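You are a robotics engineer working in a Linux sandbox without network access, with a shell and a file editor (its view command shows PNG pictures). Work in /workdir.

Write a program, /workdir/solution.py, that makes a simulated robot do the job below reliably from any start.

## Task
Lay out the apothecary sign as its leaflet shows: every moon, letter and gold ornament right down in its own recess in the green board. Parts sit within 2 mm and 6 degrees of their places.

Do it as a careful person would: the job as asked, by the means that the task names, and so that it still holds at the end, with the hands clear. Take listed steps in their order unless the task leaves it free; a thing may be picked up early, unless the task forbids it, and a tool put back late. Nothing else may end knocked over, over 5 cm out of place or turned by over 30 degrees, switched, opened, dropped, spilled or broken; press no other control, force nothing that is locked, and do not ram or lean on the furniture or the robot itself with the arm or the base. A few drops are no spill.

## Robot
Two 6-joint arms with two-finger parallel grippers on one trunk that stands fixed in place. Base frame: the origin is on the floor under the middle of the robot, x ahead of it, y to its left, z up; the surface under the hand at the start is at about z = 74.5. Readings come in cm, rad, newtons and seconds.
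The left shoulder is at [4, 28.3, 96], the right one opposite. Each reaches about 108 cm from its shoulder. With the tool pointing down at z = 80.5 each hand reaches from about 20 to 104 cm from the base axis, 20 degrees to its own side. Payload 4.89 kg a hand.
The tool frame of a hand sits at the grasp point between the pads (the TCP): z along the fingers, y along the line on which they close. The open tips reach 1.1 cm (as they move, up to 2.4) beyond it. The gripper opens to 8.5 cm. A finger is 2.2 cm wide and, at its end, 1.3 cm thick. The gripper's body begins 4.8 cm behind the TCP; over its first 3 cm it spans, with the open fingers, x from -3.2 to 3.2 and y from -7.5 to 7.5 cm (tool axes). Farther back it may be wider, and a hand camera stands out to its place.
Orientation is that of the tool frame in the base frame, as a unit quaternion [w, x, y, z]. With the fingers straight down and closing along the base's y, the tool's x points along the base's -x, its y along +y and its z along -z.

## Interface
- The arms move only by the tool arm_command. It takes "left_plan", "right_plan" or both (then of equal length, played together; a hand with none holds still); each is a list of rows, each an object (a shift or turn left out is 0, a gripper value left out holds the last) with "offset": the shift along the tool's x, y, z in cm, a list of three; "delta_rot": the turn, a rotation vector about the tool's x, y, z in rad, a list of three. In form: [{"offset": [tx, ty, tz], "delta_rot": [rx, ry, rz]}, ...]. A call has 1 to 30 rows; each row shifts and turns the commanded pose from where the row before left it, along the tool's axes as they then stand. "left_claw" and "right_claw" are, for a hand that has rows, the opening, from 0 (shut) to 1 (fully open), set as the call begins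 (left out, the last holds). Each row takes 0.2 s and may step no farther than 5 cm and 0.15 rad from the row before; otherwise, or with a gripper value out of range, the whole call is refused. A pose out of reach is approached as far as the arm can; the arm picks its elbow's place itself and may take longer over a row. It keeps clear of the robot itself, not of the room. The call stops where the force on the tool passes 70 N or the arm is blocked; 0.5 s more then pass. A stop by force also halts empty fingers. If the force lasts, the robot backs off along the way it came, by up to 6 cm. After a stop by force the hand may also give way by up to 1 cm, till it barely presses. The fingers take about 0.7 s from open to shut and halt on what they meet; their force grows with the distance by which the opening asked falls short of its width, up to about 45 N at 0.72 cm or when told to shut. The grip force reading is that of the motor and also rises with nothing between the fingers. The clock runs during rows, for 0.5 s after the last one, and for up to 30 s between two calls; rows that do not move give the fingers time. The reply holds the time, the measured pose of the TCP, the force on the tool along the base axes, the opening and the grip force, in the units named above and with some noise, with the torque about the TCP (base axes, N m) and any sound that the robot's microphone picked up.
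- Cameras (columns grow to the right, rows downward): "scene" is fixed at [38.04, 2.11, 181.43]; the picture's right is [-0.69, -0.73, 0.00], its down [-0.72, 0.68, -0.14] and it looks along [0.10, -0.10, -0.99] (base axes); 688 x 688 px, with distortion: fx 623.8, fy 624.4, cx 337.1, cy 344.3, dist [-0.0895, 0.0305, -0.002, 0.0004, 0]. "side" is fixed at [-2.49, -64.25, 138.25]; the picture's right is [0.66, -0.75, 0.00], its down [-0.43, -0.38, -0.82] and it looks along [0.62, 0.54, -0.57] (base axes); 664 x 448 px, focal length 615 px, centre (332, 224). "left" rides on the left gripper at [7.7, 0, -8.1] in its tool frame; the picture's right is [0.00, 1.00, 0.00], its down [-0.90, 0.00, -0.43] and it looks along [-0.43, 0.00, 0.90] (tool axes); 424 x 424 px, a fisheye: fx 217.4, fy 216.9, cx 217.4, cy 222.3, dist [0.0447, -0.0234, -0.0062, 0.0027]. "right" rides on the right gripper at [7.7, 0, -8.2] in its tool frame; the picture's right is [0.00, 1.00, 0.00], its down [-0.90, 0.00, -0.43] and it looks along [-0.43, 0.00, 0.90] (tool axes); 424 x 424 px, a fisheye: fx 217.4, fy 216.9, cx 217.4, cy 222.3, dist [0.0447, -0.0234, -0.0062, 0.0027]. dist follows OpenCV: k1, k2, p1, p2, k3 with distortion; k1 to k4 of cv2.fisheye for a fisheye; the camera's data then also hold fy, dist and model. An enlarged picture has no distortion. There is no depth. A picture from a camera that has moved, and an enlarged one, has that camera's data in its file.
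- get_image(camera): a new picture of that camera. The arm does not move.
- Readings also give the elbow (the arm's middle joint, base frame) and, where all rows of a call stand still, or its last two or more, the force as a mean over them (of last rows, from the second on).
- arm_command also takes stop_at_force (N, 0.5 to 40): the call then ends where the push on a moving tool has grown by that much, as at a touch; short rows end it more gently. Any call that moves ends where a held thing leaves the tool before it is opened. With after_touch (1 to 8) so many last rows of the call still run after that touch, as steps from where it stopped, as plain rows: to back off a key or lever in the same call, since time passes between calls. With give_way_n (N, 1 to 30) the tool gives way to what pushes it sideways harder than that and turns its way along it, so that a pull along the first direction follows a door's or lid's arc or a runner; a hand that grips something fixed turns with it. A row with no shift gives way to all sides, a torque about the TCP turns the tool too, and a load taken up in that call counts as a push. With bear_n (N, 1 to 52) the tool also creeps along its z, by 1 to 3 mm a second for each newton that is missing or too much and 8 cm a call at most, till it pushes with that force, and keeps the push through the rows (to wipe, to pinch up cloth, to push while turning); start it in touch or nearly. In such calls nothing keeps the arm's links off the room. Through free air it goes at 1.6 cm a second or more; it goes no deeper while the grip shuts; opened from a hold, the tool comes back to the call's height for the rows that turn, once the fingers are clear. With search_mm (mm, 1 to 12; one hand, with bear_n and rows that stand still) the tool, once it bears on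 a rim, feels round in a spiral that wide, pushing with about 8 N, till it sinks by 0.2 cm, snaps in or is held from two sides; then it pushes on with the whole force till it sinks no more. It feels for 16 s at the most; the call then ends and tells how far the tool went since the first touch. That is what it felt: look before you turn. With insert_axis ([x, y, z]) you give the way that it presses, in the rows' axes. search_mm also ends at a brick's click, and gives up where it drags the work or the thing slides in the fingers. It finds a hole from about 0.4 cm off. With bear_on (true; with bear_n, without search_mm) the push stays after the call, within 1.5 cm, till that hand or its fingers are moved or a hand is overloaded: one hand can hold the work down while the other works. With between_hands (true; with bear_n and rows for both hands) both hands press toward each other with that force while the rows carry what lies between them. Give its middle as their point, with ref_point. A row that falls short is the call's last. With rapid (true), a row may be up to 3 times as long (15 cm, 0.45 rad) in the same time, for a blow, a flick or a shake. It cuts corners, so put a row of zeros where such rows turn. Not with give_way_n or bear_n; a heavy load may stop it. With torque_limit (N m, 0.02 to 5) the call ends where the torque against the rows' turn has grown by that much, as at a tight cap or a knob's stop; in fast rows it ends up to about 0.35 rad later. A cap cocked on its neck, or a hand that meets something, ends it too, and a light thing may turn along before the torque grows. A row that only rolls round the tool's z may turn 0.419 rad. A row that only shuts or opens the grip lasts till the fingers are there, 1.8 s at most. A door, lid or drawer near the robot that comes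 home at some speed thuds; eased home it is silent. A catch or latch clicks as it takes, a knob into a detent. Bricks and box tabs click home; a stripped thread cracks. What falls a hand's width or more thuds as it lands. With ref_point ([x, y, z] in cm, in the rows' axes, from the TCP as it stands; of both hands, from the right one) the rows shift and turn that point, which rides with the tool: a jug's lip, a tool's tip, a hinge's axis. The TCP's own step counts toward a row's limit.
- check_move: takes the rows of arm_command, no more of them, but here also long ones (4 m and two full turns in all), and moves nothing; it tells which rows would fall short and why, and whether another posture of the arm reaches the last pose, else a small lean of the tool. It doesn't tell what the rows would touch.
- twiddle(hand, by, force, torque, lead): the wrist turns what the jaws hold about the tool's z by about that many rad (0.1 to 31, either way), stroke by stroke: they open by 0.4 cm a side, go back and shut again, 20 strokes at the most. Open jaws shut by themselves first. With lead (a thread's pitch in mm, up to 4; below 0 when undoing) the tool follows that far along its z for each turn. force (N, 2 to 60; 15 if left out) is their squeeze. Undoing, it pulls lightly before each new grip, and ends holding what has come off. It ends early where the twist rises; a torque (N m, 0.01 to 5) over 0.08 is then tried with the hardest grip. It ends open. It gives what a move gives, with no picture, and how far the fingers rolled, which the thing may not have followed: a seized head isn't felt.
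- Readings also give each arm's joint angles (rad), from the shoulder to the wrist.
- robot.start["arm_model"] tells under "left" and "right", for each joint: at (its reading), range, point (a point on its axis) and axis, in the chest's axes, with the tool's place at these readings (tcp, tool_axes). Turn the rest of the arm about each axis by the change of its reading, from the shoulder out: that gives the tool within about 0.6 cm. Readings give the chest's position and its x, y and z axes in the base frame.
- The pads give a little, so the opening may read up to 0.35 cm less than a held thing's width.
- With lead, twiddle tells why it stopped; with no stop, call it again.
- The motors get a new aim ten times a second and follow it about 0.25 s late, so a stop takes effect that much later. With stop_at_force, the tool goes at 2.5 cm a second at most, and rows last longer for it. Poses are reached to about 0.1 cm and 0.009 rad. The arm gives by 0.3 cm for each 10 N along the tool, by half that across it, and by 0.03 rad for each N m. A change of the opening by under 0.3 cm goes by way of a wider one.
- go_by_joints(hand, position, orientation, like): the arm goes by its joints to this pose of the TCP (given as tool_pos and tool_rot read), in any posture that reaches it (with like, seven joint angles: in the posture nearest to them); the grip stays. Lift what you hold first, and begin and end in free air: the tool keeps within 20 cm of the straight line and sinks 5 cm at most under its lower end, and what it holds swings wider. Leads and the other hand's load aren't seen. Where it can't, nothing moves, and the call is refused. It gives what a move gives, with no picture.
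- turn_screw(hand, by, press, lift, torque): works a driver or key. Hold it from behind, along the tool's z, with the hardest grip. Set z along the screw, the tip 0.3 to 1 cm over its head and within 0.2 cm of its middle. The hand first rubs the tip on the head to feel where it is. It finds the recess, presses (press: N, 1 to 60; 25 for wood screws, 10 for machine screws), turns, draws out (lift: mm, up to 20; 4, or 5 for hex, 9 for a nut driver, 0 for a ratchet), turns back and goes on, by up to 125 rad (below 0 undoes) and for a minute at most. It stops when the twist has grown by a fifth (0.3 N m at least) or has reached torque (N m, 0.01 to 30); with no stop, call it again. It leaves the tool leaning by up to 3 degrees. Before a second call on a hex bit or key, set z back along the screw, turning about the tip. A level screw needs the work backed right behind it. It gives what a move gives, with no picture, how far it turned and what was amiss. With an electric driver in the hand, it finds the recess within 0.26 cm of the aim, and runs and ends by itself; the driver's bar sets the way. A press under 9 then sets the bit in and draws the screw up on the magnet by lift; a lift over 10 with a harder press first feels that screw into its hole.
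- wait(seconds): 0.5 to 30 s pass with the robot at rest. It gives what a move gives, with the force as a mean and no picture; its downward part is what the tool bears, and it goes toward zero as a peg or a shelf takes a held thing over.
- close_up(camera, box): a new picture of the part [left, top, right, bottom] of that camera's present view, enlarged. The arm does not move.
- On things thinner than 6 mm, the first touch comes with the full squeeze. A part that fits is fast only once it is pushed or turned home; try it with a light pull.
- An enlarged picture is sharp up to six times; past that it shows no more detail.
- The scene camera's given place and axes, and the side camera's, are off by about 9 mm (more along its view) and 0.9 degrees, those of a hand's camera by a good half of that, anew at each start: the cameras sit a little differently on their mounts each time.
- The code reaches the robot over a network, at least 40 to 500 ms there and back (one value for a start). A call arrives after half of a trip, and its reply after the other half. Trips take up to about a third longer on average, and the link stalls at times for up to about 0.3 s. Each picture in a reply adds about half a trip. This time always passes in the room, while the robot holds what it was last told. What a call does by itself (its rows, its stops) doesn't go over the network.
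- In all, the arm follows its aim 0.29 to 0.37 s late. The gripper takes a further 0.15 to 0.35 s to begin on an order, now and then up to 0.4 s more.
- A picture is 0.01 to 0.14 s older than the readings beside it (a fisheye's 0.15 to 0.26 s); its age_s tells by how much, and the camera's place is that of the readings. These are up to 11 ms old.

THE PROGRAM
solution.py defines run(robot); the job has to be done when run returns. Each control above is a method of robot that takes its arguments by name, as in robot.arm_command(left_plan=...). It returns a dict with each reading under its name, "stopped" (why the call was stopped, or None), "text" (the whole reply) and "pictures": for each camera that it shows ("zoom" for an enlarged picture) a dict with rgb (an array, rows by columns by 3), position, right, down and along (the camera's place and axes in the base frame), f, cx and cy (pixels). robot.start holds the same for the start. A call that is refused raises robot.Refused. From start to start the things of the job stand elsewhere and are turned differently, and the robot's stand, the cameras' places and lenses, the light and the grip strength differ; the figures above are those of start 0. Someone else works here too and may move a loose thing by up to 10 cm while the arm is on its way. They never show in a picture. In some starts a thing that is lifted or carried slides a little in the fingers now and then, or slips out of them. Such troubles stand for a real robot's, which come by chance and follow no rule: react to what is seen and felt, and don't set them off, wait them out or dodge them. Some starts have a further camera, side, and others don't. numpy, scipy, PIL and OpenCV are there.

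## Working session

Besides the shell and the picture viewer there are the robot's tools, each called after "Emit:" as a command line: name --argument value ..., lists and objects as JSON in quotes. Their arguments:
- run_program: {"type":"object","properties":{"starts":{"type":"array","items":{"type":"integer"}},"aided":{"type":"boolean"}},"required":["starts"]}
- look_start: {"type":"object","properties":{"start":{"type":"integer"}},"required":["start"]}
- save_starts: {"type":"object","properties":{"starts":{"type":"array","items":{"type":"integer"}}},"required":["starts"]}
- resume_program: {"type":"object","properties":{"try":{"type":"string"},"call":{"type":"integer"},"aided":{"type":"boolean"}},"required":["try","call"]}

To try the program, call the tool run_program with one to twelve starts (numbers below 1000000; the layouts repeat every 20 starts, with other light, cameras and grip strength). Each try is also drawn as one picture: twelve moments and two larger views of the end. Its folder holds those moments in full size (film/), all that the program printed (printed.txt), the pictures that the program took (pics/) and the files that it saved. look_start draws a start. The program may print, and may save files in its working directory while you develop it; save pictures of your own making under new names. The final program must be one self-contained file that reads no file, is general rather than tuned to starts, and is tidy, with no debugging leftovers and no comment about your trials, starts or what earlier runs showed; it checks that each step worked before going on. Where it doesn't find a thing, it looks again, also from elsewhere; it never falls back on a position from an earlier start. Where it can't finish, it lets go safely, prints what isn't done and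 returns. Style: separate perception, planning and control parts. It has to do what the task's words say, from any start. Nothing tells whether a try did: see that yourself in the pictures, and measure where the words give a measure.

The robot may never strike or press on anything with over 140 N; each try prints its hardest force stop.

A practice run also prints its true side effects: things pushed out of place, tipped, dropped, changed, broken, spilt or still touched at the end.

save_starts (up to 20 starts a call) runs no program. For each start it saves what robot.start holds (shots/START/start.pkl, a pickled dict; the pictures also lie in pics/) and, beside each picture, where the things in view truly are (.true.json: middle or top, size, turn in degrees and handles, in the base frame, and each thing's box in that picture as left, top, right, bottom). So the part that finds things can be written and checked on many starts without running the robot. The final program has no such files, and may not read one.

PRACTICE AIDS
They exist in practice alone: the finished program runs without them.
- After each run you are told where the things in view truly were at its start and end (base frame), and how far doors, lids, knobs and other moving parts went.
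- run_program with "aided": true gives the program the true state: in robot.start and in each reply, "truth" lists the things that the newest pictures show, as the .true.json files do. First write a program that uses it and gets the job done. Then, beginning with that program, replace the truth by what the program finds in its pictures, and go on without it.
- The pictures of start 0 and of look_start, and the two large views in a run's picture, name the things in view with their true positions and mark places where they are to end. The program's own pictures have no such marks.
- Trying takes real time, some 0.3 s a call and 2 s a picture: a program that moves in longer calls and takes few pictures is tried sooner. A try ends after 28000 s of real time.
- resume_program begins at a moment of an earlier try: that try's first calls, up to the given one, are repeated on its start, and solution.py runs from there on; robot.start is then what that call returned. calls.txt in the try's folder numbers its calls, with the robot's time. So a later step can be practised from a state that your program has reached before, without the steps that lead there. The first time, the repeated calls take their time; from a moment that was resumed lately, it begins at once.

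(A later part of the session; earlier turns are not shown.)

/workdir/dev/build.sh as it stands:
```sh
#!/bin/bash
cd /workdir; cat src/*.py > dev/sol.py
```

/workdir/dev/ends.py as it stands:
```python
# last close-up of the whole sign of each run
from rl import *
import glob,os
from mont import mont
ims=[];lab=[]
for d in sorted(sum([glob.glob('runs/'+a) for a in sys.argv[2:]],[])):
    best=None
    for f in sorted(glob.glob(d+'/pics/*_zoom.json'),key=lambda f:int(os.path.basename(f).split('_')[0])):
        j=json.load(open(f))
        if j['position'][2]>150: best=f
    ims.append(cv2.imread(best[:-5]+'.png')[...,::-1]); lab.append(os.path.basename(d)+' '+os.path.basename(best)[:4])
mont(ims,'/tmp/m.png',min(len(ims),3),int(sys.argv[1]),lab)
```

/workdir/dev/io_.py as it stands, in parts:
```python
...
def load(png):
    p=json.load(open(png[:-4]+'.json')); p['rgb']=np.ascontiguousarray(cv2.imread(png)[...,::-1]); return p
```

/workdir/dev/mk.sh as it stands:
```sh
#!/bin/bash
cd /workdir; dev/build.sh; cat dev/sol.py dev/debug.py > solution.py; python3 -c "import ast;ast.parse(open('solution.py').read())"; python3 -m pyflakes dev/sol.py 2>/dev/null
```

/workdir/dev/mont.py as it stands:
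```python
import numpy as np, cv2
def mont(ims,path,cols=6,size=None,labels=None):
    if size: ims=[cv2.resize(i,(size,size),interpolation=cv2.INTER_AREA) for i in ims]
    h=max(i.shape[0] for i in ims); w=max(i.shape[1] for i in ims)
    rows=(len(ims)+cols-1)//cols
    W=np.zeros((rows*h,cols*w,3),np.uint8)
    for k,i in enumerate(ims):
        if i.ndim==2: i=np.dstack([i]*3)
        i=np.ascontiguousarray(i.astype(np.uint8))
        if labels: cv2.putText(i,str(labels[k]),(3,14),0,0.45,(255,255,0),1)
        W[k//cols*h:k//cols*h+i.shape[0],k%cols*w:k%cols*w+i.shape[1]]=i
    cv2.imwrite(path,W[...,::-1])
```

```bash
cd /workdir; python3 dev/ends.py 480 '032_*'; python3 dev/odd.py '032_*' | grep -v 'GRIP z\|  lower\|  touch -\?0\.[0-4]\|  board (' | awk '/PLAN/&&!/ASIDE/{next} {print}' | cut -c1-200
```

```text
== runs/032_start20
[70]   PICK FAILED w 4.31
[74]   LOCATE True right gibbous moon (44.05 -37.58 74.50 y86.2 t0.0) -> (46.94 -46.28 74.50 y84.5 t0.0)
[80]   STOP stopped in row 19 (right hand): the held thing left the tool;  w 3.61 (52.49 -10.23 79.96 y32.5 t0.3)
[84]   LOST
[88]   MEASURE FAILED right gibbous moon (51.61 -17.95 74.50 y-147.8 t0.0) d [0.0 0.0 0.0] l -0.25
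[100]   tumbled gibbous moon 6 [ 51.61 -17.95  76.8 ] (50.28 -20.07 76.99 y-92.8 t74.2) 0.46 (52.06 -20.40 76.91 y-43.9 t85.1) 0.43 (51.60 -20.27 77.48 y112.5 t88.1) 0.36
[100]   pale (51.13 -20.32 75.55 y-180.0 t0.2) 0.74 (51.13 -20.32 75.55 y-180.0 t0.2) 0.74
[100]   EXAMINE True right gibbous moon [ 51.61 -17.95  74.5 ] (51.13 -20.32 75.55 y-180.0 t0.2)
[100]   LOCATE True right gibbous moon (51.61 -17.95 74.50 y-147.8 t0.0) -> (51.13 -20.32 75.55 y-180.0 t0.2)
[100]   NOT SEATED
[165]   measure right thin crescent (54.29 -20.13 75.12 y-90.4 t3.4) d [-0.7 -1.1 0.2] l 0.91
[338]   INSERT FAILED
[338]   free_spot (54.86 28.69 77.11 y-89.9 t0.0)
[344]   PUT DOWN
[478] review (61.15 -7.48 75.60 y-90.2 t0.0) ['thick crescent', 'letter A'] min l 0.85 max d 1.1
[490] review (61.15 -7.48 75.60 y-90.2 t0.0) [] min l 0.85 max d 1.1
The sign is laid out.
cpu 80
== runs/032_start41
[89]   TOUCH 4 [-0.7 0.9] short 5.4 [-0.2 0.0 0.7]
[90]   PICK FAILED w 5.42
[92]   LOCATE True left full moon (53.59 37.32 74.53 y3.4 t0.0) -> (54.45 32.35 74.53 y2.3 t0.0)
[117]   STOP stopped in row 18 (left hand): the held thing left the tool; t w 0.0 (62.73 -6.25 80.21 y21.4 t0.3)
[121]   LOST
[125]   MEASURE FAILED left thin crescent (62.37 1.82 74.53 y-68.4 t0.0) d [0.0 0.0 0.0] l -0.34
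[138]   tumbled thin crescent 6 [62.37  1.82 76.83] (62.17 4.41 75.63 y-40.4 t1.8) 0.90 (60.31 1.72 73.69 y-48.0 t66.8) 0.44 (63.28 4.09 76.58 y-73.8 t77.8) 0.34
[138]   EXAMINE True left thin crescent [62.37  1.82 74.53] (62.17 4.41 75.63 y-40.4 t1.8)
[138]   LOCATE True left thin crescent (62.37 1.82 74.53 y-68.4 t0.0) -> (62.17 4.41 75.63 y-40.4 t1.8)
[138]   NOT SEATED
[138] PLAN thin crescent (62.17 4.41 75.63 y-40.4 t0.0) left g(0.45 0.00 2.84 y0.0 t0.0) w3.62 o4.22 m0.05 s-5.27 ASIDE
[142]   free_spot (54.36 19.74 77.10 y-91.6 t0.1)
[148]   PUT DOWN
[155]   STOP stopped in row 5 (left hand): the held thing left the tool; th w 0.01 (54.42 20.30 80.61 y-1.9 t0.3)
[159]   LOST
[166]   changes [54.7 18.3]
[178]   tumbled thin crescent 6 [54.67 18.28 75.83] (54.42 17.85 75.14 y-9.5 t89.9) 0.41 (54.42 17.85 75.14 y-9.9 t89.9) 0.41 (54.72 19.10 75.13 y-56.2 t88.7) 0.41
[178]   pale (54.82 19.10 75.06 y-142.1 t87.2) 0.75 (54.82 19.10 75.06 y-142.1 t87.2) 0.75
[178]   EXAMINE True left thin crescent [54.67 18.28 75.93] (54.82 19.10 75.06 y-142.1 t87.2)
[178]   LOCATE True left thin crescent (54.29 20.29 74.53 y-91.7 t0.0) -> (54.82 19.10 75.06 y-142.1 t87.2)
[178] PLAN thin crescent (54.82 19.10 75.06 y-142.1 t87.2) left g(-2.38 -0.96 0.65 y112.2 t90.0) w1.30 o2.10 m0.03 s-5.05 ROLL ASIDE
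[182]   free_spot (62.85 31.58 77.07 y117.1 t67.3)
[188]   PUT DOWN
[196]   changes [63.1 30.8]
[209]   tumbled thin crescent 6 [63.14 30.84 75.83] (63.74 31.35 75.05 y36.5 t86.4) 0.22 (63.74 31.36 75.05 y27.1 t86.4) 0.22 (63.73 31.36 75.05 y21.0 t86.3) 0.22
[209]   pale (62.57 30.81 75.03 y-144.4 t86.7) 0.74 (62.57 30.81 75.03 y-144.4 t86.7) 0.74
[209]   EXAMINE True left thin crescent [63.14 30.84 75.93] (62.57 30.81 75.03 y-144.4 t86.7)
[209]   LOCATE True left thin crescent (63.39 29.21 74.53 y-61.5 t0.0) -> (62.57 30.81 75.03 y-144.4 t86.7)
[209] PLAN thin crescent (62.57 30.81 75.03 y-144.4 t86.7) left g(2.03 -0.00 1.17 y0.0 t86.7) w3.61 o5.21 m0.58 s-4.44 ASIDE
[214]   free_spot (61.65 32.61 76.51 y118.7 t67.3)
[220]   PUT DOWN
[244]   measure left thin crescent (57.80 -14.75 75.06 y-91.7 t5.1) d [-1.1 1.0 -0.7] l 0.86
[490]   touch -0.5 [-0.1 -0.4 2.1]
[514]   touch -0.5 [0.1 0.0 2.6]
[518] review (64.97 -2.44 75.63 y-91.4 t0.0) [] min l 0.64 max d 2.1
The sign is laid out.
cpu 98
== runs/032_start42
[74]   STOP stopped in row 9 (right hand): the held thing left the tool; t w 2.43 (61.07 0.71 78.81 y-1.3 t0.2)
[75]   INSERT FAILED
[75]   free_spot (51.82 -30.22 77.15 y-1.3 t0.2)
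[77]   LOST
[77]   PUT DOWN
[82]   measure left gibbous moon (61.10 0.64 75.00 y-91.9 t3.5) d [1.2 -0.8 4.7] l 0.88
[122]   measure right thin crescent (60.04 -20.14 75.06 y-92.0 t7.4) d [-0.3 -1.5 -0.8] l 0.86
[141]   measure right crescent (60.69 -14.95 75.12 y-92.1 t3.7) d [-0.3 -0.8 -0.1] l 0.87
[166]   measure left thick crescent (61.05 -9.74 75.15 y-91.5 t3.3) d [-0.9 -0.2 0.1] l 0.91
[186]   measure right letter S (66.31 -17.35 75.07 y-91.9 t1.5) d [-0.3 0.8 -0.7] l 0.76
[277]   hold (0.52 -0.00 -2.82 y0.0 t0.1) l0.26 d [-1.8 -0.0] -0.0 w 3.28 39.5
[300]   INSERT FAILED
[300]   free_spot (55.84 29.29 77.06 y-92.4 t0.1)
[302]   STOP stopped in row 12 (left hand): the held thing left the tool; t w 2.73 (58.93 19.46 80.31 y-92.4 t0.3)
[306]   LOST
[306]   PUT DOWN
[310]   MEASURE FAILED left letter E (61.48 11.15 74.54 y-91.5 t0.0) d [0.0 0.0 0.0] l -0.85
[322]   tumbled letter E 6 [61.48 11.15 75.84] (64.02 8.85 75.42 y-85.6 t83.2) -0.04 (64.16 9.59 74.91 y-68.7 t87.3) -0.12 (63.57 10.14 73.78 y136.3 t82.1) -0.12
[322]   pale (60.90 8.18 75.84 y-112.4 t78.4) 0.46 (60.94 8.12 75.77 y-105.6 t77.9) 0.46
[322]   EXAMINE False left letter E [61.48 11.15 74.54] (61.48 11.15 74.54 y-91.5 t0.0)
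[327]   changes [56.1 -9.0] [62.9 7.8] [51.5 34.4]
[339]   tumbled letter E 6 [62.91  7.81 76.84] (62.33 6.91 76.25 y-134.3 t32.4) 0.80 (62.33 6.91 76.25 y-134.5 t33.5) 0.80 (62.33 6.91 76.25 y-134.5 t33.5) 0.80
[339]   EXAMINE True left letter E [62.91  7.81 75.94] (62.33 6.91 76.25 y-134.3 t32.4)
[339]   LOCATE True left letter E (61.48 11.15 74.54 y-91.5 t0.0) -> (62.33 6.91 76.25 y-134.3 t32.4)
[339]   NOT SEATED
[339] PLAN letter E (62.33 6.91 76.25 y-134.3 t32.4) left g(0.95 0.00 2.44 y180.0 t32.4) w3.30 o4.90 m0.70 s-4.31 ASIDE
[343]   free_spot (62.32 14.96 77.14 y58.6 t32.2)
[348]   PUT DOWN
[398]   hold (-0.18 -0.48 -2.86 y109.2 t0.3) l0.40 d [1.4 0.5] -0.8 w 2.8 38.8
[411]   measure right letter A (71.20 -7.82 75.26 y-90.8 t1.3) d [0.3 0.1 1.2] l 0.82
[446]   PICK FAILED w 4.45
[450]   LOCATE True right left gold scroll (78.16 -33.72 74.54 y-99.0 t0.0) -> (85.74 -33.43 74.54 y-97.6 t0.0)
[450] PLAN left gold scroll (85.74 -33.43 74.54 y-97.6 t0.0) right g(0.45 0.98 2.81 y-146.0 t17.2) w3.43 o4.43 m0.28 s-5.02 ASIDE
[454]   free_spot (52.77 -31.66 77.11 y122.3 t17.2)
[460]   PUT DOWN
[492]   STOP stopped in row 15 (left hand): the held thing left the tool; t w 2.73 (73.07 0.35 80.23 y2.1 t0.4)
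[496]   LOST
[500]   MEASURE FAILED left right gold scroll (71.34 9.00 74.54 y-144.2 t0.0) d [0.0 0.0 0.0] l 0.03
[512]   tumbled right gold scroll 6 [71.34  9.   75.84] (70.96 9.60 75.00 y-178.0 t24.3) 0.67 (70.98 9.57 74.95 y-176.3 t22.7) 0.66 (70.98 9.57 74.95 y-176.1 t22.9) 0.66
[512]   EXAMINE True left right gold scroll [71.34  9.   74.54] (70.96 9.60 75.00 y-178.0 t24.3)
[512]   LOCATE True left right gold scroll (71.34 9.00 74.54 y-144.2 t0.0) -> (70.96 9.60 75.00 y-178.0 t24.3)
[512]   NOT SEATED
[512] PLAN right gold scroll (70.96 9.60 75.00 y-178.0 t24.3) left g(0.39 0.46 2.99 y146.0 t3.1) w3.52 o3.92 m0.25 s-6.01 ASIDE
[516]   free_spot (69.25 16.35 77.32 y54.1 t3.2)
[522]   PUT DOWN
[533]   hold (0.42 -0.66 -2.84 y32.2 t0.1) l0.87 d [1.3 -0.6] -1.8 w 3.4 37.9
[549]   measure left right gold scroll (72.08 -17.81 74.94 y-94.2 t9.2) d [-0.9 -1.3 -2.0] l 0.71
[556] review (66.89 -7.67 75.64 y-91.8 t0.0) ['letter A'] min l 0.64 max d 1.5
[563] review (66.89 -7.67 75.64 y-91.8 t0.0) [] min l 0.64 max d 1.4
The sign is laid out.
cpu 103
== runs/032_start43
[43] SURVEY 17 [('escent', 0.76)]
[138]   changes
[151]   tumbled crescent 6 [ 58.65 -25.15  75.84] (59.27 -25.09 76.22 y137.2 t88.3) 0.52 (59.27 -25.09 76.22 y138.9 t88.2) 0.52 (59.36 -25.08 76.14 y129.0 t89.6) 0.48
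[151]   pale (58.52 -25.25 74.49 y-171.1 t0.7) 0.74 (58.52 -25.25 74.49 y-171.1 t0.7) 0.74
[151]   EXAMINE True right crescent [ 58.65 -25.15  75.94] (58.52 -25.25 74.49 y-171.1 t0.7)
[168]   measure right crescent (49.97 -10.02 75.11 y-91.0 t4.0) d [-0.3 -1.2 -0.2] l 0.86
[433]   STOP stopped in row 4 (left hand): the held thing left the tool; th w 3.07 (81.47 28.78 80.30 y-84.8 t0.2)
[437]   LOST
[462]   touch -0.5 [-0.7 0.6 4.1]
[466] review (56.21 -2.56 75.64 y-90.3 t0.0) ['letter A'] min l 0.65 max d 1.8
[473] review (56.21 -2.56 75.64 y-90.3 t0.0) [] min l 0.65 max d 1.9
The sign is laid out.
cpu 76
== runs/032_start45
[120]   measure left thin crescent (59.85 -15.12 75.15 y-90.6 t7.8) d [-0.4 -1.4 0.1] l 0.86
[123]   touch -0.9 [-0.4 0.3 2.2]
[165]   measure left thick crescent (60.73 -4.69 75.12 y-90.5 t3.4) d [-0.2 -0.3 -0.2] l 0.89
[241]   hold (-0.12 0.02 -2.81 y179.7 t0.1) l0.35 d [-1.3 0.2] -0.2 w 3.3 37.4
[402] review (66.57 -2.52 75.64 y-90.3 t0.0) [] min l 0.89 max d 0.9
The sign is laid out.
cpu 50
== runs/032_start47
[62]   measure right half moon (54.31 -17.82 75.09 y1.8 t8.6) d [1.1 -0.8 -0.5] l 0.90
[65]   touch -0.8 [-0.7 0.7 2.7]
[125]   measure right thin crescent (69.88 -18.26 75.16 y0.4 t6.8) d [1.4 -0.5 0.3] l 0.85
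[148]   measure right crescent (64.77 -17.77 75.13 y0.7 t7.5) d [1.2 0.1 -0.1] l 0.87
[167]   measure right thick crescent (59.57 -17.59 75.15 y1.1 t3.5) d [0.6 0.9 0.1] l 0.86
[236]   hold (0.02 0.03 -2.84 y0.0 t0.2) l0.12 d [0.3 0.4] 0.2 w 3.25 18.4
[399] review (57.11 -11.84 75.63 y1.1 t0.0) ['thick crescent', 'letter A'] min l 0.84 max d 0.9
[410] review (57.11 -11.84 75.63 y1.1 t0.0) [] min l 0.85 max d 0.9
The sign is laid out.
cpu 58
== runs/032_start49
[121]   measure left thin crescent (62.26 -9.86 75.15 y-89.6 t6.1) d [-1.5 -1.0 0.2] l 0.89
[404]   touch -0.6 [-0.6 0.0 2.4]
[408] review (69.15 2.71 75.64 y-89.6 t0.0) [] min l 0.57 max d 1.5
The sign is laid out.
cpu 53
== runs/032_start54
[43] SURVEY 17 [('s moon', 0.79)]
[107] PLAN thin crescent (61.87 39.64 74.52 y97.9 t0.0) left g(-0.11 0.00 2.99 y-90.0 t0.0) w0.98 o1.98 m0.72 s-3.89 ASIDE
[111]   free_spot (53.29 25.88 77.28 y137.6 t0.0)
[117]   PUT DOWN
[136]   measure left thin crescent (58.88 -4.85 75.10 y-102.7 t9.0) d [-1.3 -1.6 -0.2] l 0.86
[161]   measure right crescent (60.54 0.14 75.02 y-101.6 t1.0) d [-0.6 -0.1 -1.1] l 0.88
[185]   measure left thick crescent (61.92 5.16 74.99 y-102.6 t3.6) d [-0.5 -0.4 -1.3] l 0.85
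[304]   measure left letter R (67.64 6.08 75.11 y-102.0 t4.3) d [-0.4 0.8 -0.2] l 0.77
[372]   BOARD GONE (68.54 5.94 75.62 y-102.7 t0.0) q0.52 n120 d [2.3 -3.7]
[378]   PUT DOWN
[388] SURVEY 3 []
[400]   hold (-0.05 0.07 -2.95 y-176.9 t0.4) l0.77 d [-1.5 -0.4] -0.6 w 4.69 17.5
[435]   touch -0.6 [0.3 0.1 2.5]
[473] review (68.27 6.15 75.62 y-102.0 t0.0) ['letter A'] min l 0.55 max d 1.8
[480] review (68.27 6.15 75.62 y-102.0 t0.0) [] min l 0.56 max d 1.8
The sign is laid out.
cpu 69
```

View /tmp/m.png

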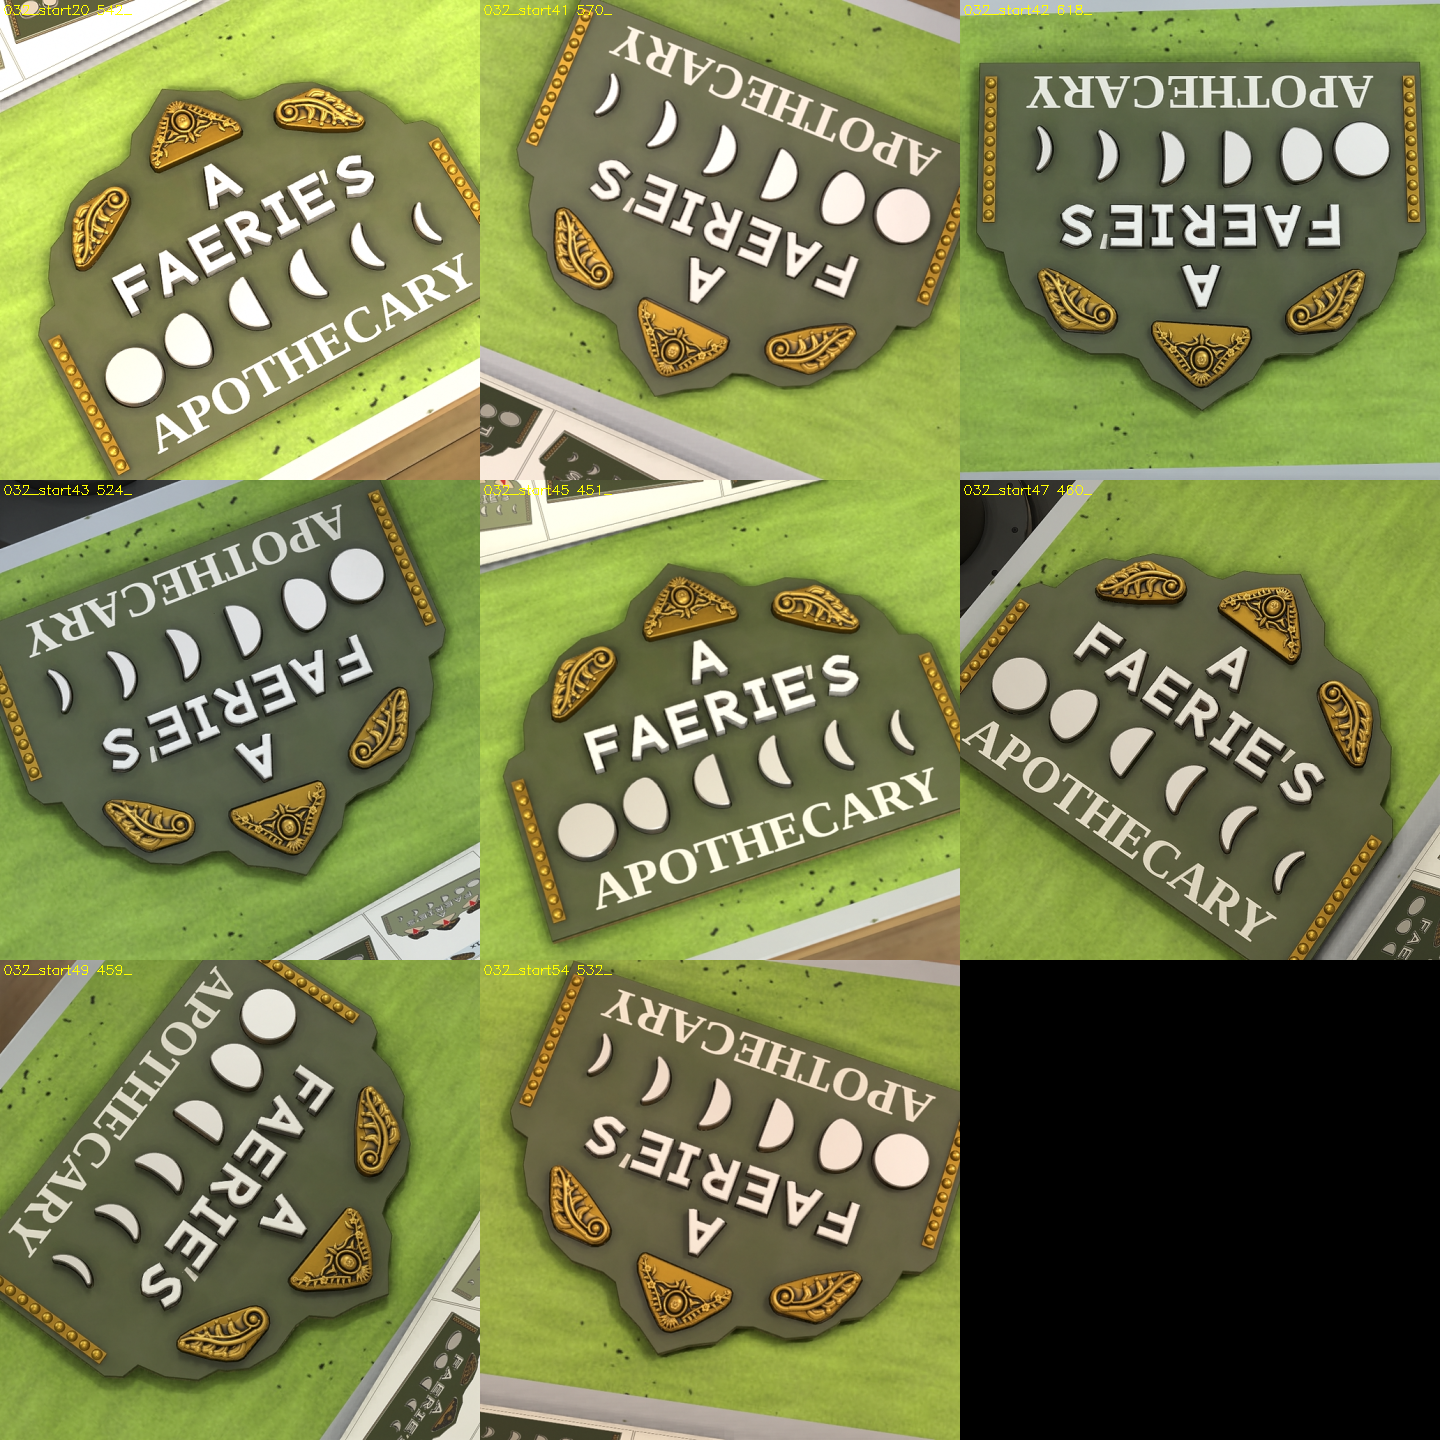

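```bash
cd /workdir && awk -F'[][]' '$2>=305 && $2<=372' runs/032_start20/printed.txt | cut -c1-170; echo; awk -F'[][]' '$2>=262 && $2<=302' runs/032_start42/printed.txt | cut -c1-170; ls runs/032_start20; python3 -c "
import json;d=json.load(open('shots/0/pics/000_scene.true.json'));print([x for x in (d if isinstance(d,list) else d['things']) if 'letter a' in x['name'] or 'letter e' in x['name']])"
```

```text
[305] PLAN letter E (55.78 29.87 74.50 y-9.3 t0.0) left g(-0.75 0.00 2.88 y0.0 t0.0) w3.30 o4.30 m0.79 s-1.26 
[312]   board (61.15 -7.54 75.60 y-90.2 t0.0) q0.73 n265 d [0.4 -0.8]
[314]   hold (0.57 -0.00 -2.91 y-0.3 t0.0) l0.26 d [-1.1 -0.0] -0.5 w 3.28 29.6
[316]   lower 12 [-0.2 0.3] short 0.2 [-0.1 0.0 0.6]
[317]   lower 12 [-0.2 0.4] short 1.9 [-1.1 0.8 4.6]
[319]   hold (0.57 -0.01 -2.91 y-0.4 t0.0) l0.41 d [-0.0 -0.1] -0.0 w 3.28 30.2
[321]   lower 12 [-0.2 0.2] short 0.4 [0.1 -0.2 1.2]
[322]   lower 12 [-0.1 0.2] short 2.1 [-0.4 0.5 4.3]
[324]   hold (0.59 -0.00 -2.91 y-0.2 t0.0) l0.41 d [0.1 0.0] 0.2 w 3.28 29.4
[326]   lower 12 [0.2 -0.2] short 0.1 [-0.3 0.0 1.7]
[327]   lower 12 [0.2 -0.2] short 1.8 [-0.7 0.9 4.6]
[329]   hold (0.59 -0.01 -2.91 y-0.2 t0.0) l0.40 d [0.0 -0.0] -0.0 w 3.28 29.6
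[331]   lower 12 [0.4 -0.4] short 0.4 [0.1 0.1 0.0]
[332]   lower 12 [0.6 -0.6] short 1.9 [-0.6 0.5 4.1]
[334]   hold (0.59 -0.00 -2.91 y-0.4 t0.0) l0.39 d [0.0 0.0] -0.1 w 3.28 30.0
[336]   lower 12 [0.5 -0.0] short 0.9 [0.1 -0.9 -0.4]
[337]   lower 12 [0.3 -0.2] short 2.0 [1.2 -1.9 2.3]
[338]   INSERT FAILED
[338]   free_spot (54.86 28.69 77.11 y-89.9 t0.0)
[344]   PUT DOWN
[346] PLAN letter E (54.98 28.00 74.50 y-90.0 t0.0) left g(-0.75 0.00 2.88 y180.0 t0.0) w3.30 o4.30 m0.79 s-1.68 
[353]   board (61.08 -7.44 75.60 y-90.2 t0.0) q0.76 n242 d [-0.6 1.0]
[355]   hold (-0.66 0.02 -2.89 y179.9 t0.2) l0.62 d [0.2 0.1] 0.0 w 3.27 30.2
[357]   lower 12 [0.1 -0.3] short -0.2 [-0.1 0.0 -0.0]
[358]   lower 12 [0.0 -0.2] short -0.1 [0.2 -0.1 -0.3]
[363]   measure left letter E (60.59 -4.42 75.13 y-90.4 t0.1) d [-0.0 -0.6 0.2] l 0.92
[363]   seated
[365] PLAN letter F (60.09 13.95 74.50 y-81.2 t0.0) left g(-0.90 0.00 2.88 y0.0 t0.0) w3.30 o4.30 m0.51 s-0.98 
[372]   board (61.16 -7.51 75.60 y-89.9 t0.0) q0.76 n171 d [0.2 -0.7]

[266]   measure left letter R (66.51 -7.89 75.19 y-91.2 t0.5) d [0.6 0.3 0.5] l 0.94
[266]   seated
[268] PLAN letter E (58.05 30.40 74.54 y-40.6 t0.0) left g(-0.75 0.00 2.88 y0.0 t0.0) w3.30 o4.30 m0.79 s-1.35 
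[275]   board (66.97 -7.70 75.64 y-91.5 t0.0) q0.67 n245 d [0.1 -0.3]
[277]   hold (0.52 -0.00 -2.82 y0.0 t0.1) l0.26 d [-1.8 -0.0] -0.0 w 3.28 39.5
[279]   lower 12 [0.2 -0.2] short 4.9 [-2.2 1.8 10.2]
[281]   hold (0.52 0.01 -2.82 y0.2 t0.1) l0.37 d [0.0 0.1] 0.2 w 3.28 39.7
[283]   lower 12 [-0.0 0.4] short 0.3 [0.2 0.5 0.7]
[284]   lower 12 [0.1 0.5] short 2.0 [-0.8 0.7 4.1]
[286]   hold (0.53 0.01 -2.82 y0.3 t0.1) l0.36 d [0.1 -0.0] 0.1 w 3.28 39.3
[288]   lower 12 [0.5 0.1] short 0.6 [0.3 0.1 -0.1]
[289]   lower 12 [0.6 -0.0] short 2.0 [-0.7 0.7 4.0]
[291]   hold (0.53 0.01 -2.82 y0.1 t0.1) l0.34 d [-0.0 0.0] -0.2 w 3.28 39.1
[293]   lower 12 [0.3 0.1] short 0.5 [0.4 0.0 -0.2]
[294]   lower 12 [0.1 0.3] short 2.0 [2.8 0.1 3.7]
[296]   hold (0.50 0.01 -2.82 y0.9 t0.1) l0.39 d [-0.3 -0.0] 0.8 w 3.28 38.7
[298]   lower 12 [0.1 0.3] short 0.3 [0.0 -0.1 0.3]
[299]   lower 12 [0.2 0.3] short 2.1 [-0.8 0.6 4.4]
[300]   INSERT FAILED
[300]   free_spot (55.84 29.29 77.06 y-92.4 t0.1)
[302]   STOP stopped in row 12 (left hand): the held thing left the tool; t w 2.73 (58.93 19.46 80.31 y-92.4 t0.3)
calls.txt
film
film.png
pics
printed.txt
solution.py
[{'name': 'sign letter a', 'centre': [70.6, 20.7, 75.1], 'size': [3.0, 3.3, 1.3], 'yaw': 7.0, 'tilt': 0, 'foot_top_z': [74.5, 75.8], 'box': [129, 359, 150, 371]}, {'name': 'sign letter a', 'centre': [54.0, -40.8, 75.1], 'size': [3.0, 3.3, 1.3], 'yaw': 32.0, 'tilt': 0, 'foot_top_z': [74.5, 75.8], 'box': [449, 185, 467, 206]}, {'name': 'sign letter e', 'centre': [55.8, 29.9, 75.1], 'size': [2.5, 3.3, 1.3], 'yaw': -9.0, 'tilt': 0, 'foot_top_z': [74.5, 75.8], 'box': [140, 450, 166, 473]}, {'name': 'sign letter e', 'centre': [51.9, -29.1, 75.1], 'size': [2.5, 3.3, 1.3], 'yaw': -154.0, 'tilt': 0, 'foot_top_z': [74.5, 75.8], 'box': [408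, 236, 428, 259]}]
```

```bash
cd /workdir && cat > dev/verify.py <<'EOF'
# checks the true end poses as pasted in a file: not used by the program
EOF
rm dev/verify.py; sed -i "s/print('cpu',round(_time.process_time()-t)); print.*/print('cpu',round(_time.process_time()-t)); print('\\\\n'.join(['.'*2100]))/" dev/debug.py; tail -1 dev/debug.py; dev/mk.sh; ls runs/032_start20/pics | tail -3; du -sh runs
```

```text
    print('cpu',round(_time.process_time()-t)); print('\n'.join(['.'*2100]))
541_scene.png
542_zoom.json
542_zoom.png
409M	runs
```

Emit:
run_program --starts '[100,104,106,108,110,111,112,113,115,116,117,118]'

```text
start 100: the program ran to its end; ended at 874 s after 424 calls; force stops 0; side effects: none; picture: runs/033_start100/film.png
truly, at the start (base frame, cm): recessed sign board middle [61.2, -7.5, 75.2], turned -90.0 degrees; full moon middle [46.1, 30.1, 75.1], turned 55.0 degrees; gibbous moon middle [44.1, -37.6, 75.1], turned 88.0 degrees; half moon middle [56.3, -47.7, 75.1], turned -46.0 degrees; thick crescent moon middle [47.0, 14.4, 75.1], turned -65.0 degrees; crescent moon middle [58.6, -32.5, 75.1], turned 25.0 degrees; thin crescent moon middle [54.1, 19.8, 75.1], turned -30.0 degrees; sign letter a middle [70.6, 20.7, 75.1], turned 7.0 degrees; sign letter f middle [60.2, 14.0, 75.1], turned -81.0 degrees; sign letter a middle [54.0, -40.8, 75.1], turned 32.0 degrees; sign letter e middle [55.8, 29.9, 75.1], turned -9.0 degrees; sign letter r middle [46.3, 22.9, 75.1], turned -178.0 degrees; sign letter i middle [63.0, -41.2, 75.1], turned 57.0 degrees; sign letter e middle [51.9, -29.1, 75.1], turned -154.0 degrees; sign letter s middle [50.0, -35.0, 75.1], turned -64.0 degrees; gold scroll middle [72.9, -36.6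, 75.2], turned -162.0 degrees
truly, at the end (base frame, cm): recessed sign board middle [61.2, -7.5, 75.2], turned -90.0 degrees; full moon middle [54.5, 5.5, 75.7], turned -68.0 degrees; gibbous moon middle [55.0, 0.7, 75.7], turned -89.0 degrees; half moon middle [55.2, -4.5, 75.7], turned -91.0 degrees; thick crescent moon middle [55.2, -9.6, 75.7], turned -90.0 degrees; crescent moon middle [54.9, -14.9, 75.7], turned -90.0 degrees; thin crescent moon middle [54.4, -20.0, 75.7], turned -90.0 degrees; sign letter a middle [60.8, -0.9, 75.7], turned -90.0 degrees; sign letter f middle [60.8, 2.3, 75.7], turned -90.0 degrees; sign letter a middle [65.5, -7.5, 75.7], turned -90.0 degrees; sign letter e middle [60.7, -4.3, 75.7], turned -90.0 degrees; sign letter r middle [60.7, -7.7, 75.7], turned -90.0 degrees; sign letter i middle [60.7, -10.5, 75.7], turned 90.0 degrees; sign letter e middle [60.7, -13.4, 75.7], turned -90.0 degrees; sign letter s middle [60.7, -17.3, 75.7], turned -90.0 degrees; gold scroll middle [66.7, 2.4, 75.8], turned -90.0 degrees
.56 -7.45 75.12 y-90.7 t1.4) d [0.4 0.3 -0.4] l 0.92
[421]   seated
[423] find_board (61.27 -7.40 76.02 y-90.3 t0.0) q0.84
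[423] leaflet (81.33 -8.00 74.56 y-90.7 t0.0)
[424] review (61.22 -7.46 75.66 y-90.3 t0.0) [] 0.95/0.7 0.96/0.3 0.96/0.4 0.90/0.6 0.93/1.0 0.95/0.5 0.95/0.6 0.94/0.2 0.92/1.1 0.95/0.8 0.93/0.5 0.92/0.5 0.93/0.8 0.91/0.9 0.91/0.6 0.94/0.9 0.94/0.2
The sign is laid out.
cpu 57
....................................................................................................................................................................................................................................................................................................................................................................................................................................................................................................................................................................................................................................................................................................................................................................................................................................................................................................................................................................................................................................................................................................................................................................................................................................................................................................................................................................................................................................................................................................................................................................................................................................................................................................................................................................................................................................................................................................................................................................................................................................................................................................................................................................................

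start 104: the program ran to its end; ended at 880 s after 449 calls; force stops 0; side effects: none; picture: runs/033_start104/film.png
truly, at the start (base frame, cm): recessed sign board middle [56.2, 2.5, 75.2], turned -90.0 degrees; full moon middle [42.2, 43.0, 75.1], turned -46.0 degrees; gibbous moon middle [46.7, -30.5, 75.1], turned -85.0 degrees; half moon middle [55.0, -38.9, 75.1], turned -56.0 degrees; thick crescent moon middle [39.4, 27.8, 75.1], turned -62.0 degrees; crescent moon middle [51.2, -19.5, 75.1], turned 120.0 degrees; thin crescent moon middle [57.3, 32.2, 75.1], turned -14.0 degrees; sign letter a middle [51.6, 32.1, 75.1], turned -81.0 degrees; sign letter f middle [48.2, 25.8, 75.1], turned -43.0 degrees; sign letter a middle [39.4, -33.6, 75.1], turned -32.0 degrees; sign letter e middle [59.1, 43.0, 75.1], turned -99.0 degrees; sign letter r middle [44.5, 36.1, 75.1], turned 91.0 degrees; sign letter i middle [70.1, -29.5, 75.1], turned 45.0 degrees; sign letter e middle [46.3, -24.4, 75.1], turned -72.0 degrees; sign letter s middle [40.2, -24.1, 75.1], turned -51.0 degrees; gold scroll middle [58.2, -24.6, 75.2], turned -105.0 degrees
truly, at the end (base frame, cm): recessed sign board middle [56.3, 2.5, 75.2], turned -90.0 degrees; full moon middle [49.5, 15.4, 75.7], turned -166.0 degrees; gibbous moon middle [50.2, 10.7, 75.7], turned -90.0 degrees; half moon middle [50.3, 5.4, 75.7], turned -90.0 degrees; thick crescent moon middle [50.3, 0.2, 75.7], turned -90.0 degrees; crescent moon middle [50.0, -4.9, 75.7], turned -90.0 degrees; thin crescent moon middle [49.6, -10.0, 75.7], turned -92.0 degrees; sign letter a middle [55.8, 9.0, 75.7], turned -90.0 degrees; sign letter f middle [55.8, 12.2, 75.7], turned -90.0 degrees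; sign letter a middle [60.6, 2.5, 75.7], turned -90.0 degrees; sign letter e middle [55.8, 5.5, 75.7], turned -90.0 degrees; sign letter r middle [55.8, 2.3, 75.7], turned -90.0 degrees; sign letter i middle [55.8, -0.7, 75.7], turned -90.0 degrees; sign letter e middle [55.8, -3.5, 75.7], turned -90.0 degrees; sign letter s middle [55.8, -7.3, 75.7], turned -90.0 degrees; gold scroll middle [61.8, 12.3, 75.8], turned -90.0 degrees
 (60.65 2.47 75.17 y-90.2 t0.4) d [0.6 -0.1 0.9] l 0.90
[446]   seated
[448] find_board (56.30 2.53 75.76 y-90.1 t0.0) q0.82
[448] leaflet (76.00 1.67 74.49 y-88.8 t0.0)
[449] review (56.29 2.49 75.59 y-90.1 t0.0) [] 0.95/1.0 0.96/0.3 0.97/0.6 0.92/0.7 0.93/1.2 0.94/0.8 0.94/0.2 0.95/0.4 0.95/0.4 0.92/0.4 0.95/0.8 0.94/0.5 0.94/0.3 0.92/0.4 0.90/0.1 0.91/0.1 0.94/0.4
The sign is laid out.
cpu 56
............................................................................................................................................................................................................................................................................................................................................................................................................................................................................................................................................................................................................................................................................................................................................................................................................................................................................................................................................................................................................................................................................................................................................................................................................................................................................................................................................................................................................................................................................................................................................................................................................................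........................................................................................................................................................................................................................................................................................................................................................................................................................................................................................................................................................

start 106: the program ran to its end; ended at 984 s after 490 calls; force stops 0; side effects: none; picture: runs/033_start106/film.png
truly, at the start (base frame, cm): recessed sign board middle [50.3, 4.8, 75.2], turned -91.0 degrees; full moon middle [40.0, 44.4, 75.1], turned -91.0 degrees; gibbous moon middle [38.6, -23.9, 75.1], turned 177.0 degrees; half moon middle [49.1, -33.3, 75.1], turned -165.0 degrees; thick crescent moon middle [38.0, 28.0, 75.1], turned -77.0 degrees; crescent moon middle [53.3, -21.5, 75.1], turned -32.0 degrees; thin crescent moon middle [44.6, 29.6, 75.1], turned -132.0 degrees; sign letter a middle [74.0, 35.1, 75.1], turned -160.0 degrees; sign letter f middle [54.8, 27.4, 75.1], turned 37.0 degrees; sign letter a middle [41.8, -31.6, 75.1], turned -24.0 degrees; sign letter e middle [47.6, 43.5, 75.1], turned 42.0 degrees; sign letter r middle [39.9, 37.1, 75.1], turned 176.0 degrees; sign letter i middle [57.3, -33.0, 75.1], turned -86.0 degrees; sign letter e middle [46.9, -25.6, 75.1], turned -91.0 degrees; sign letter s middle [45.6, -19.6, 75.1], turned 129.0 degrees; gold scroll middle [62.6, -22.1, 75.2], turned 173.0 degrees
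truly, at the end (base frame, cm): recessed sign board middle [50.0, 4.9, 75.2], turned -91.0 degrees; full moon middle [43.5, 18.1, 75.7], turned 145.0 degrees; gibbous moon middle [44.0, 13.3, 75.7], turned -92.0 degrees; half moon middle [44.1, 8.0, 75.7], turned -91.0 degrees; thick crescent moon middle [44.0, 2.8, 75.7], turned -92.0 degrees; crescent moon middle [43.6, -2.4, 75.7], turned -91.0 degrees; thin crescent moon middle [43.0, -7.5, 75.7], turned -90.0 degrees; sign letter a middle [49.6, 11.5, 75.7], turned -90.0 degrees; sign letter f middle [49.7, 14.7, 75.7], turned -91.0 degrees; sign letter a middle [54.3, 4.8, 75.7], turned -91.0 degrees; sign letter e middle [49.6, 8.0, 75.7], turned -91.0 degrees; sign letter r middle [49.5, 4.7, 75.7], turned -91.0 degrees; sign letter i middle [49.5, 1.9, 75.7], turned 89.0 degrees; sign letter e middle [49.5, -1.0, 75.7], turned -91.0 degrees; sign letter s middle [49.3, -4.9, 75.7], turned -91.0 degrees; gold scroll middle [55.7, 14.7, 75.8], turned -92.0 degrees
 (54.31 4.84 75.11 y-91.0 t0.2) d [-0.3 0.3 0.1] l 0.91
[487]   seated
[489] find_board (50.07 4.96 75.74 y-91.4 t0.0) q0.81
[489] leaflet (69.00 9.00 74.50 y-93.6 t0.0)
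[490] review (50.04 4.91 75.60 y-91.4 t0.0) [] 0.94/1.0 0.95/0.8 0.96/0.9 0.88/0.5 0.92/1.1 0.93/0.4 0.93/0.6 0.94/0.4 0.91/0.7 0.95/0.6 0.94/0.7 0.93/0.6 0.91/0.5 0.91/0.5 0.92/0.7 0.92/1.0 0.94/1.0
The sign is laid out.
cpu 86
....................................................................................................................................................................................................................................................................................................................................................................................................................................................................................................................................................................................................................................................................................................................................................................................................................................................................................................................................................................................................................................................................................................................................................................................................................................................................................................................................................................................................................................................................................................................................................................................................................................................................................................................................................................................................................................................................................................................................................................................................................................................................................................................................................................................

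start 108: the program ran to its end; ended at 1046 s after 524 calls; force stops 0; side effects: none; picture: runs/033_start108/film.png
truly, at the start (base frame, cm): recessed sign board middle [53.7, 1.5, 75.2], turned -90.0 degrees; full moon middle [43.4, 32.2, 75.1], turned -173.0 degrees; gibbous moon middle [34.7, -30.2, 75.1], turned -81.0 degrees; half moon middle [48.2, -34.3, 75.1], turned -124.0 degrees; thick crescent moon middle [34.6, 19.8, 75.1], turned 86.0 degrees; crescent moon middle [40.1, -22.2, 75.1], turned -91.0 degrees; thin crescent moon middle [50.1, 35.6, 75.1], turned 172.0 degrees; sign letter a middle [63.6, 41.0, 75.1], turned 70.0 degrees; sign letter f middle [38.0, 24.9, 75.1], turned 91.0 degrees; sign letter a middle [36.6, -38.9, 75.1], turned 58.0 degrees; sign letter e middle [42.5, 38.5, 75.1], turned -73.0 degrees; sign letter r middle [35.9, 41.7, 75.1], turned 142.0 degrees; sign letter i middle [56.6, -33.1, 75.1], turned -179.0 degrees; sign letter e middle [49.9, -23.5, 75.1], turned -46.0 degrees; sign letter s middle [35.5, -13.5, 75.1], turned 92.0 degrees; gold scroll middle [60.2, -22.6, 75.2], turned 162.0 degrees
truly, at the end (base frame, cm): recessed sign board middle [53.7, 1.5, 75.2], turned -90.0 degrees; full moon middle [46.9, 14.4, 75.7], turned 126.0 degrees; gibbous moon middle [47.5, 9.7, 75.7], turned -90.0 degrees; half moon middle [47.7, 4.4, 75.7], turned -91.0 degrees; thick crescent moon middle [47.7, -0.7, 75.7], turned -90.0 degrees; crescent moon middle [47.4, -6.0, 75.7], turned -91.0 degrees; thin crescent moon middle [46.8, -11.1, 75.7], turned -91.0 degrees; sign letter a middle [53.1, 8.0, 75.7], turned -90.0 degrees; sign letter f middle [53.2, 11.2, 75.7], turned -90.0 degrees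; sign letter a middle [57.9, 1.5, 75.7], turned -90.0 degrees; sign letter e middle [53.1, 4.5, 75.7], turned -90.0 degrees; sign letter r middle [53.1, 1.3, 75.7], turned -90.0 degrees; sign letter i middle [53.1, -1.6, 75.7], turned -90.0 degrees; sign letter e middle [53.2, -4.5, 75.7], turned -90.0 degrees; sign letter s middle [53.1, -8.4, 75.7], turned -90.0 degrees; gold scroll middle [59.2, 11.3, 75.8], turned -90.0 degrees
A (58.01 1.49 75.20 y-89.9 t0.4) d [0.1 0.9 0.4] l 0.93
[520]   seated
[523] find_board (53.70 1.46 75.81 y-90.3 t0.0) q0.81
[523] leaflet (73.67 3.67 74.56 y-90.7 t0.0)
[524] review (53.70 1.42 75.66 y-90.3 t0.0) [] 0.93/0.9 0.95/0.5 0.96/0.7 0.92/1.1 0.92/0.9 0.94/0.8 0.93/0.5 0.93/0.9 0.93/0.4 0.91/0.8 0.95/0.8 0.93/0.8 0.93/0.4 0.92/0.5 0.89/0.6 0.91/0.7 0.93/0.7
The sign is laid out.
cpu 81
............................................................................................................................................................................................................................................................................................................................................................................................................................................................................................................................................................................................................................................................................................................................................................................................................................................................................................................................................................................................................................................................................................................................................................................................................................................................................................................................................................................................................................................................................................................................................................................................................................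........................................................................................................................................................................................................................................................................................................................................................................................................................................................................................................................................................

start 110: the program ran to its end; ended at 894 s after 485 calls; force stops 0; side effects: none; picture: runs/033_start110/film.png
truly, at the start (base frame, cm): recessed sign board middle [61.2, 7.5, 75.2], turned -90.0 degrees; full moon middle [46.8, 44.0, 75.1], turned 3.0 degrees; gibbous moon middle [53.3, -15.9, 75.1], turned 75.0 degrees; half moon middle [57.5, -28.3, 75.1], turned -109.0 degrees; thick crescent moon middle [44.1, 29.2, 75.1], turned 93.0 degrees; crescent moon middle [61.0, -16.1, 75.1], turned 54.0 degrees; thin crescent moon middle [64.4, 42.4, 75.1], turned 101.0 degrees; sign letter a middle [76.8, 33.3, 75.1], turned 6.0 degrees; sign letter f middle [52.4, 30.6, 75.1], turned -56.0 degrees; sign letter a middle [47.9, -29.6, 75.1], turned -112.0 degrees; sign letter e middle [53.2, 47.3, 75.1], turned 120.0 degrees; sign letter r middle [47.9, 37.2, 75.1], turned -124.0 degrees; sign letter i middle [76.4, -24.0, 75.1], turned -21.0 degrees; sign letter e middle [57.6, -22.2, 75.1], turned 9.0 degrees; sign letter s middle [52.6, -21.7, 75.1], turned -111.0 degrees; gold scroll middle [71.4, -16.2, 75.2], turned 55.0 degrees
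truly, at the end (base frame, cm): recessed sign board middle [61.1, 7.3, 75.2], turned -90.0 degrees; full moon middle [54.5, 20.3, 75.7], turned -147.0 degrees; gibbous moon middle [55.0, 15.5, 75.7], turned -90.0 degrees; half moon middle [55.2, 10.3, 75.7], turned -90.0 degrees; thick crescent moon middle [55.1, 5.1, 75.7], turned -90.0 degrees; crescent moon middle [54.8, 0.0, 75.7], turned -89.0 degrees; thin crescent moon middle [54.4, -5.2, 75.7], turned -91.0 degrees; sign letter a middle [60.6, 13.8, 75.7], turned -90.0 degrees; sign letter f middle [60.6, 17.0, 75.7], turned -90.0 degrees; sign letter a middle [65.4, 7.2, 75.7], turned -91.0 degrees; sign letter e middle [60.6, 10.5, 75.7], turned -90.0 degrees; sign letter r middle [60.7, 7.1, 75.7], turned -90.0 degrees; sign letter i middle [60.6, 4.2, 75.7], turned 89.0 degrees; sign letter e middle [60.6, 1.4, 75.7], turned -90.0 degrees; sign letter s middle [60.6, -2.6, 75.7], turned -90.0 degrees; gold scroll middle [66.7, 17.1, 75.8], turned -90.0 degrees
A (65.48 7.27 75.16 y-90.9 t1.4) d [0.3 0.2 0.4] l 0.88
[482]   seated
[484] find_board (61.11 7.30 75.79 y-90.4 t0.0) q0.78
[484] leaflet (79.33 5.00 74.52 y-87.9 t0.0)
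[485] review (61.15 7.28 75.62 y-90.4 t0.0) [] 0.95/0.7 0.96/0.5 0.96/0.7 0.94/0.6 0.93/0.8 0.94/0.5 0.93/0.4 0.93/0.8 0.93/0.8 0.91/0.3 0.95/0.5 0.92/0.9 0.89/0.5 0.70/1.1 0.77/0.5 0.66/1.1 0.93/0.8
The sign is laid out.
cpu 61
....................................................................................................................................................................................................................................................................................................................................................................................................................................................................................................................................................................................................................................................................................................................................................................................................................................................................................................................................................................................................................................................................................................................................................................................................................................................................................................................................................................................................................................................................................................................................................................................................................................................................................................................................................................................................................................................................................................................................................................................................................................................................................................................................................................................

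start 111: the program ran to its end; ended at 873 s after 414 calls; force stops 0; side effects: none; picture: runs/033_start111/film.png
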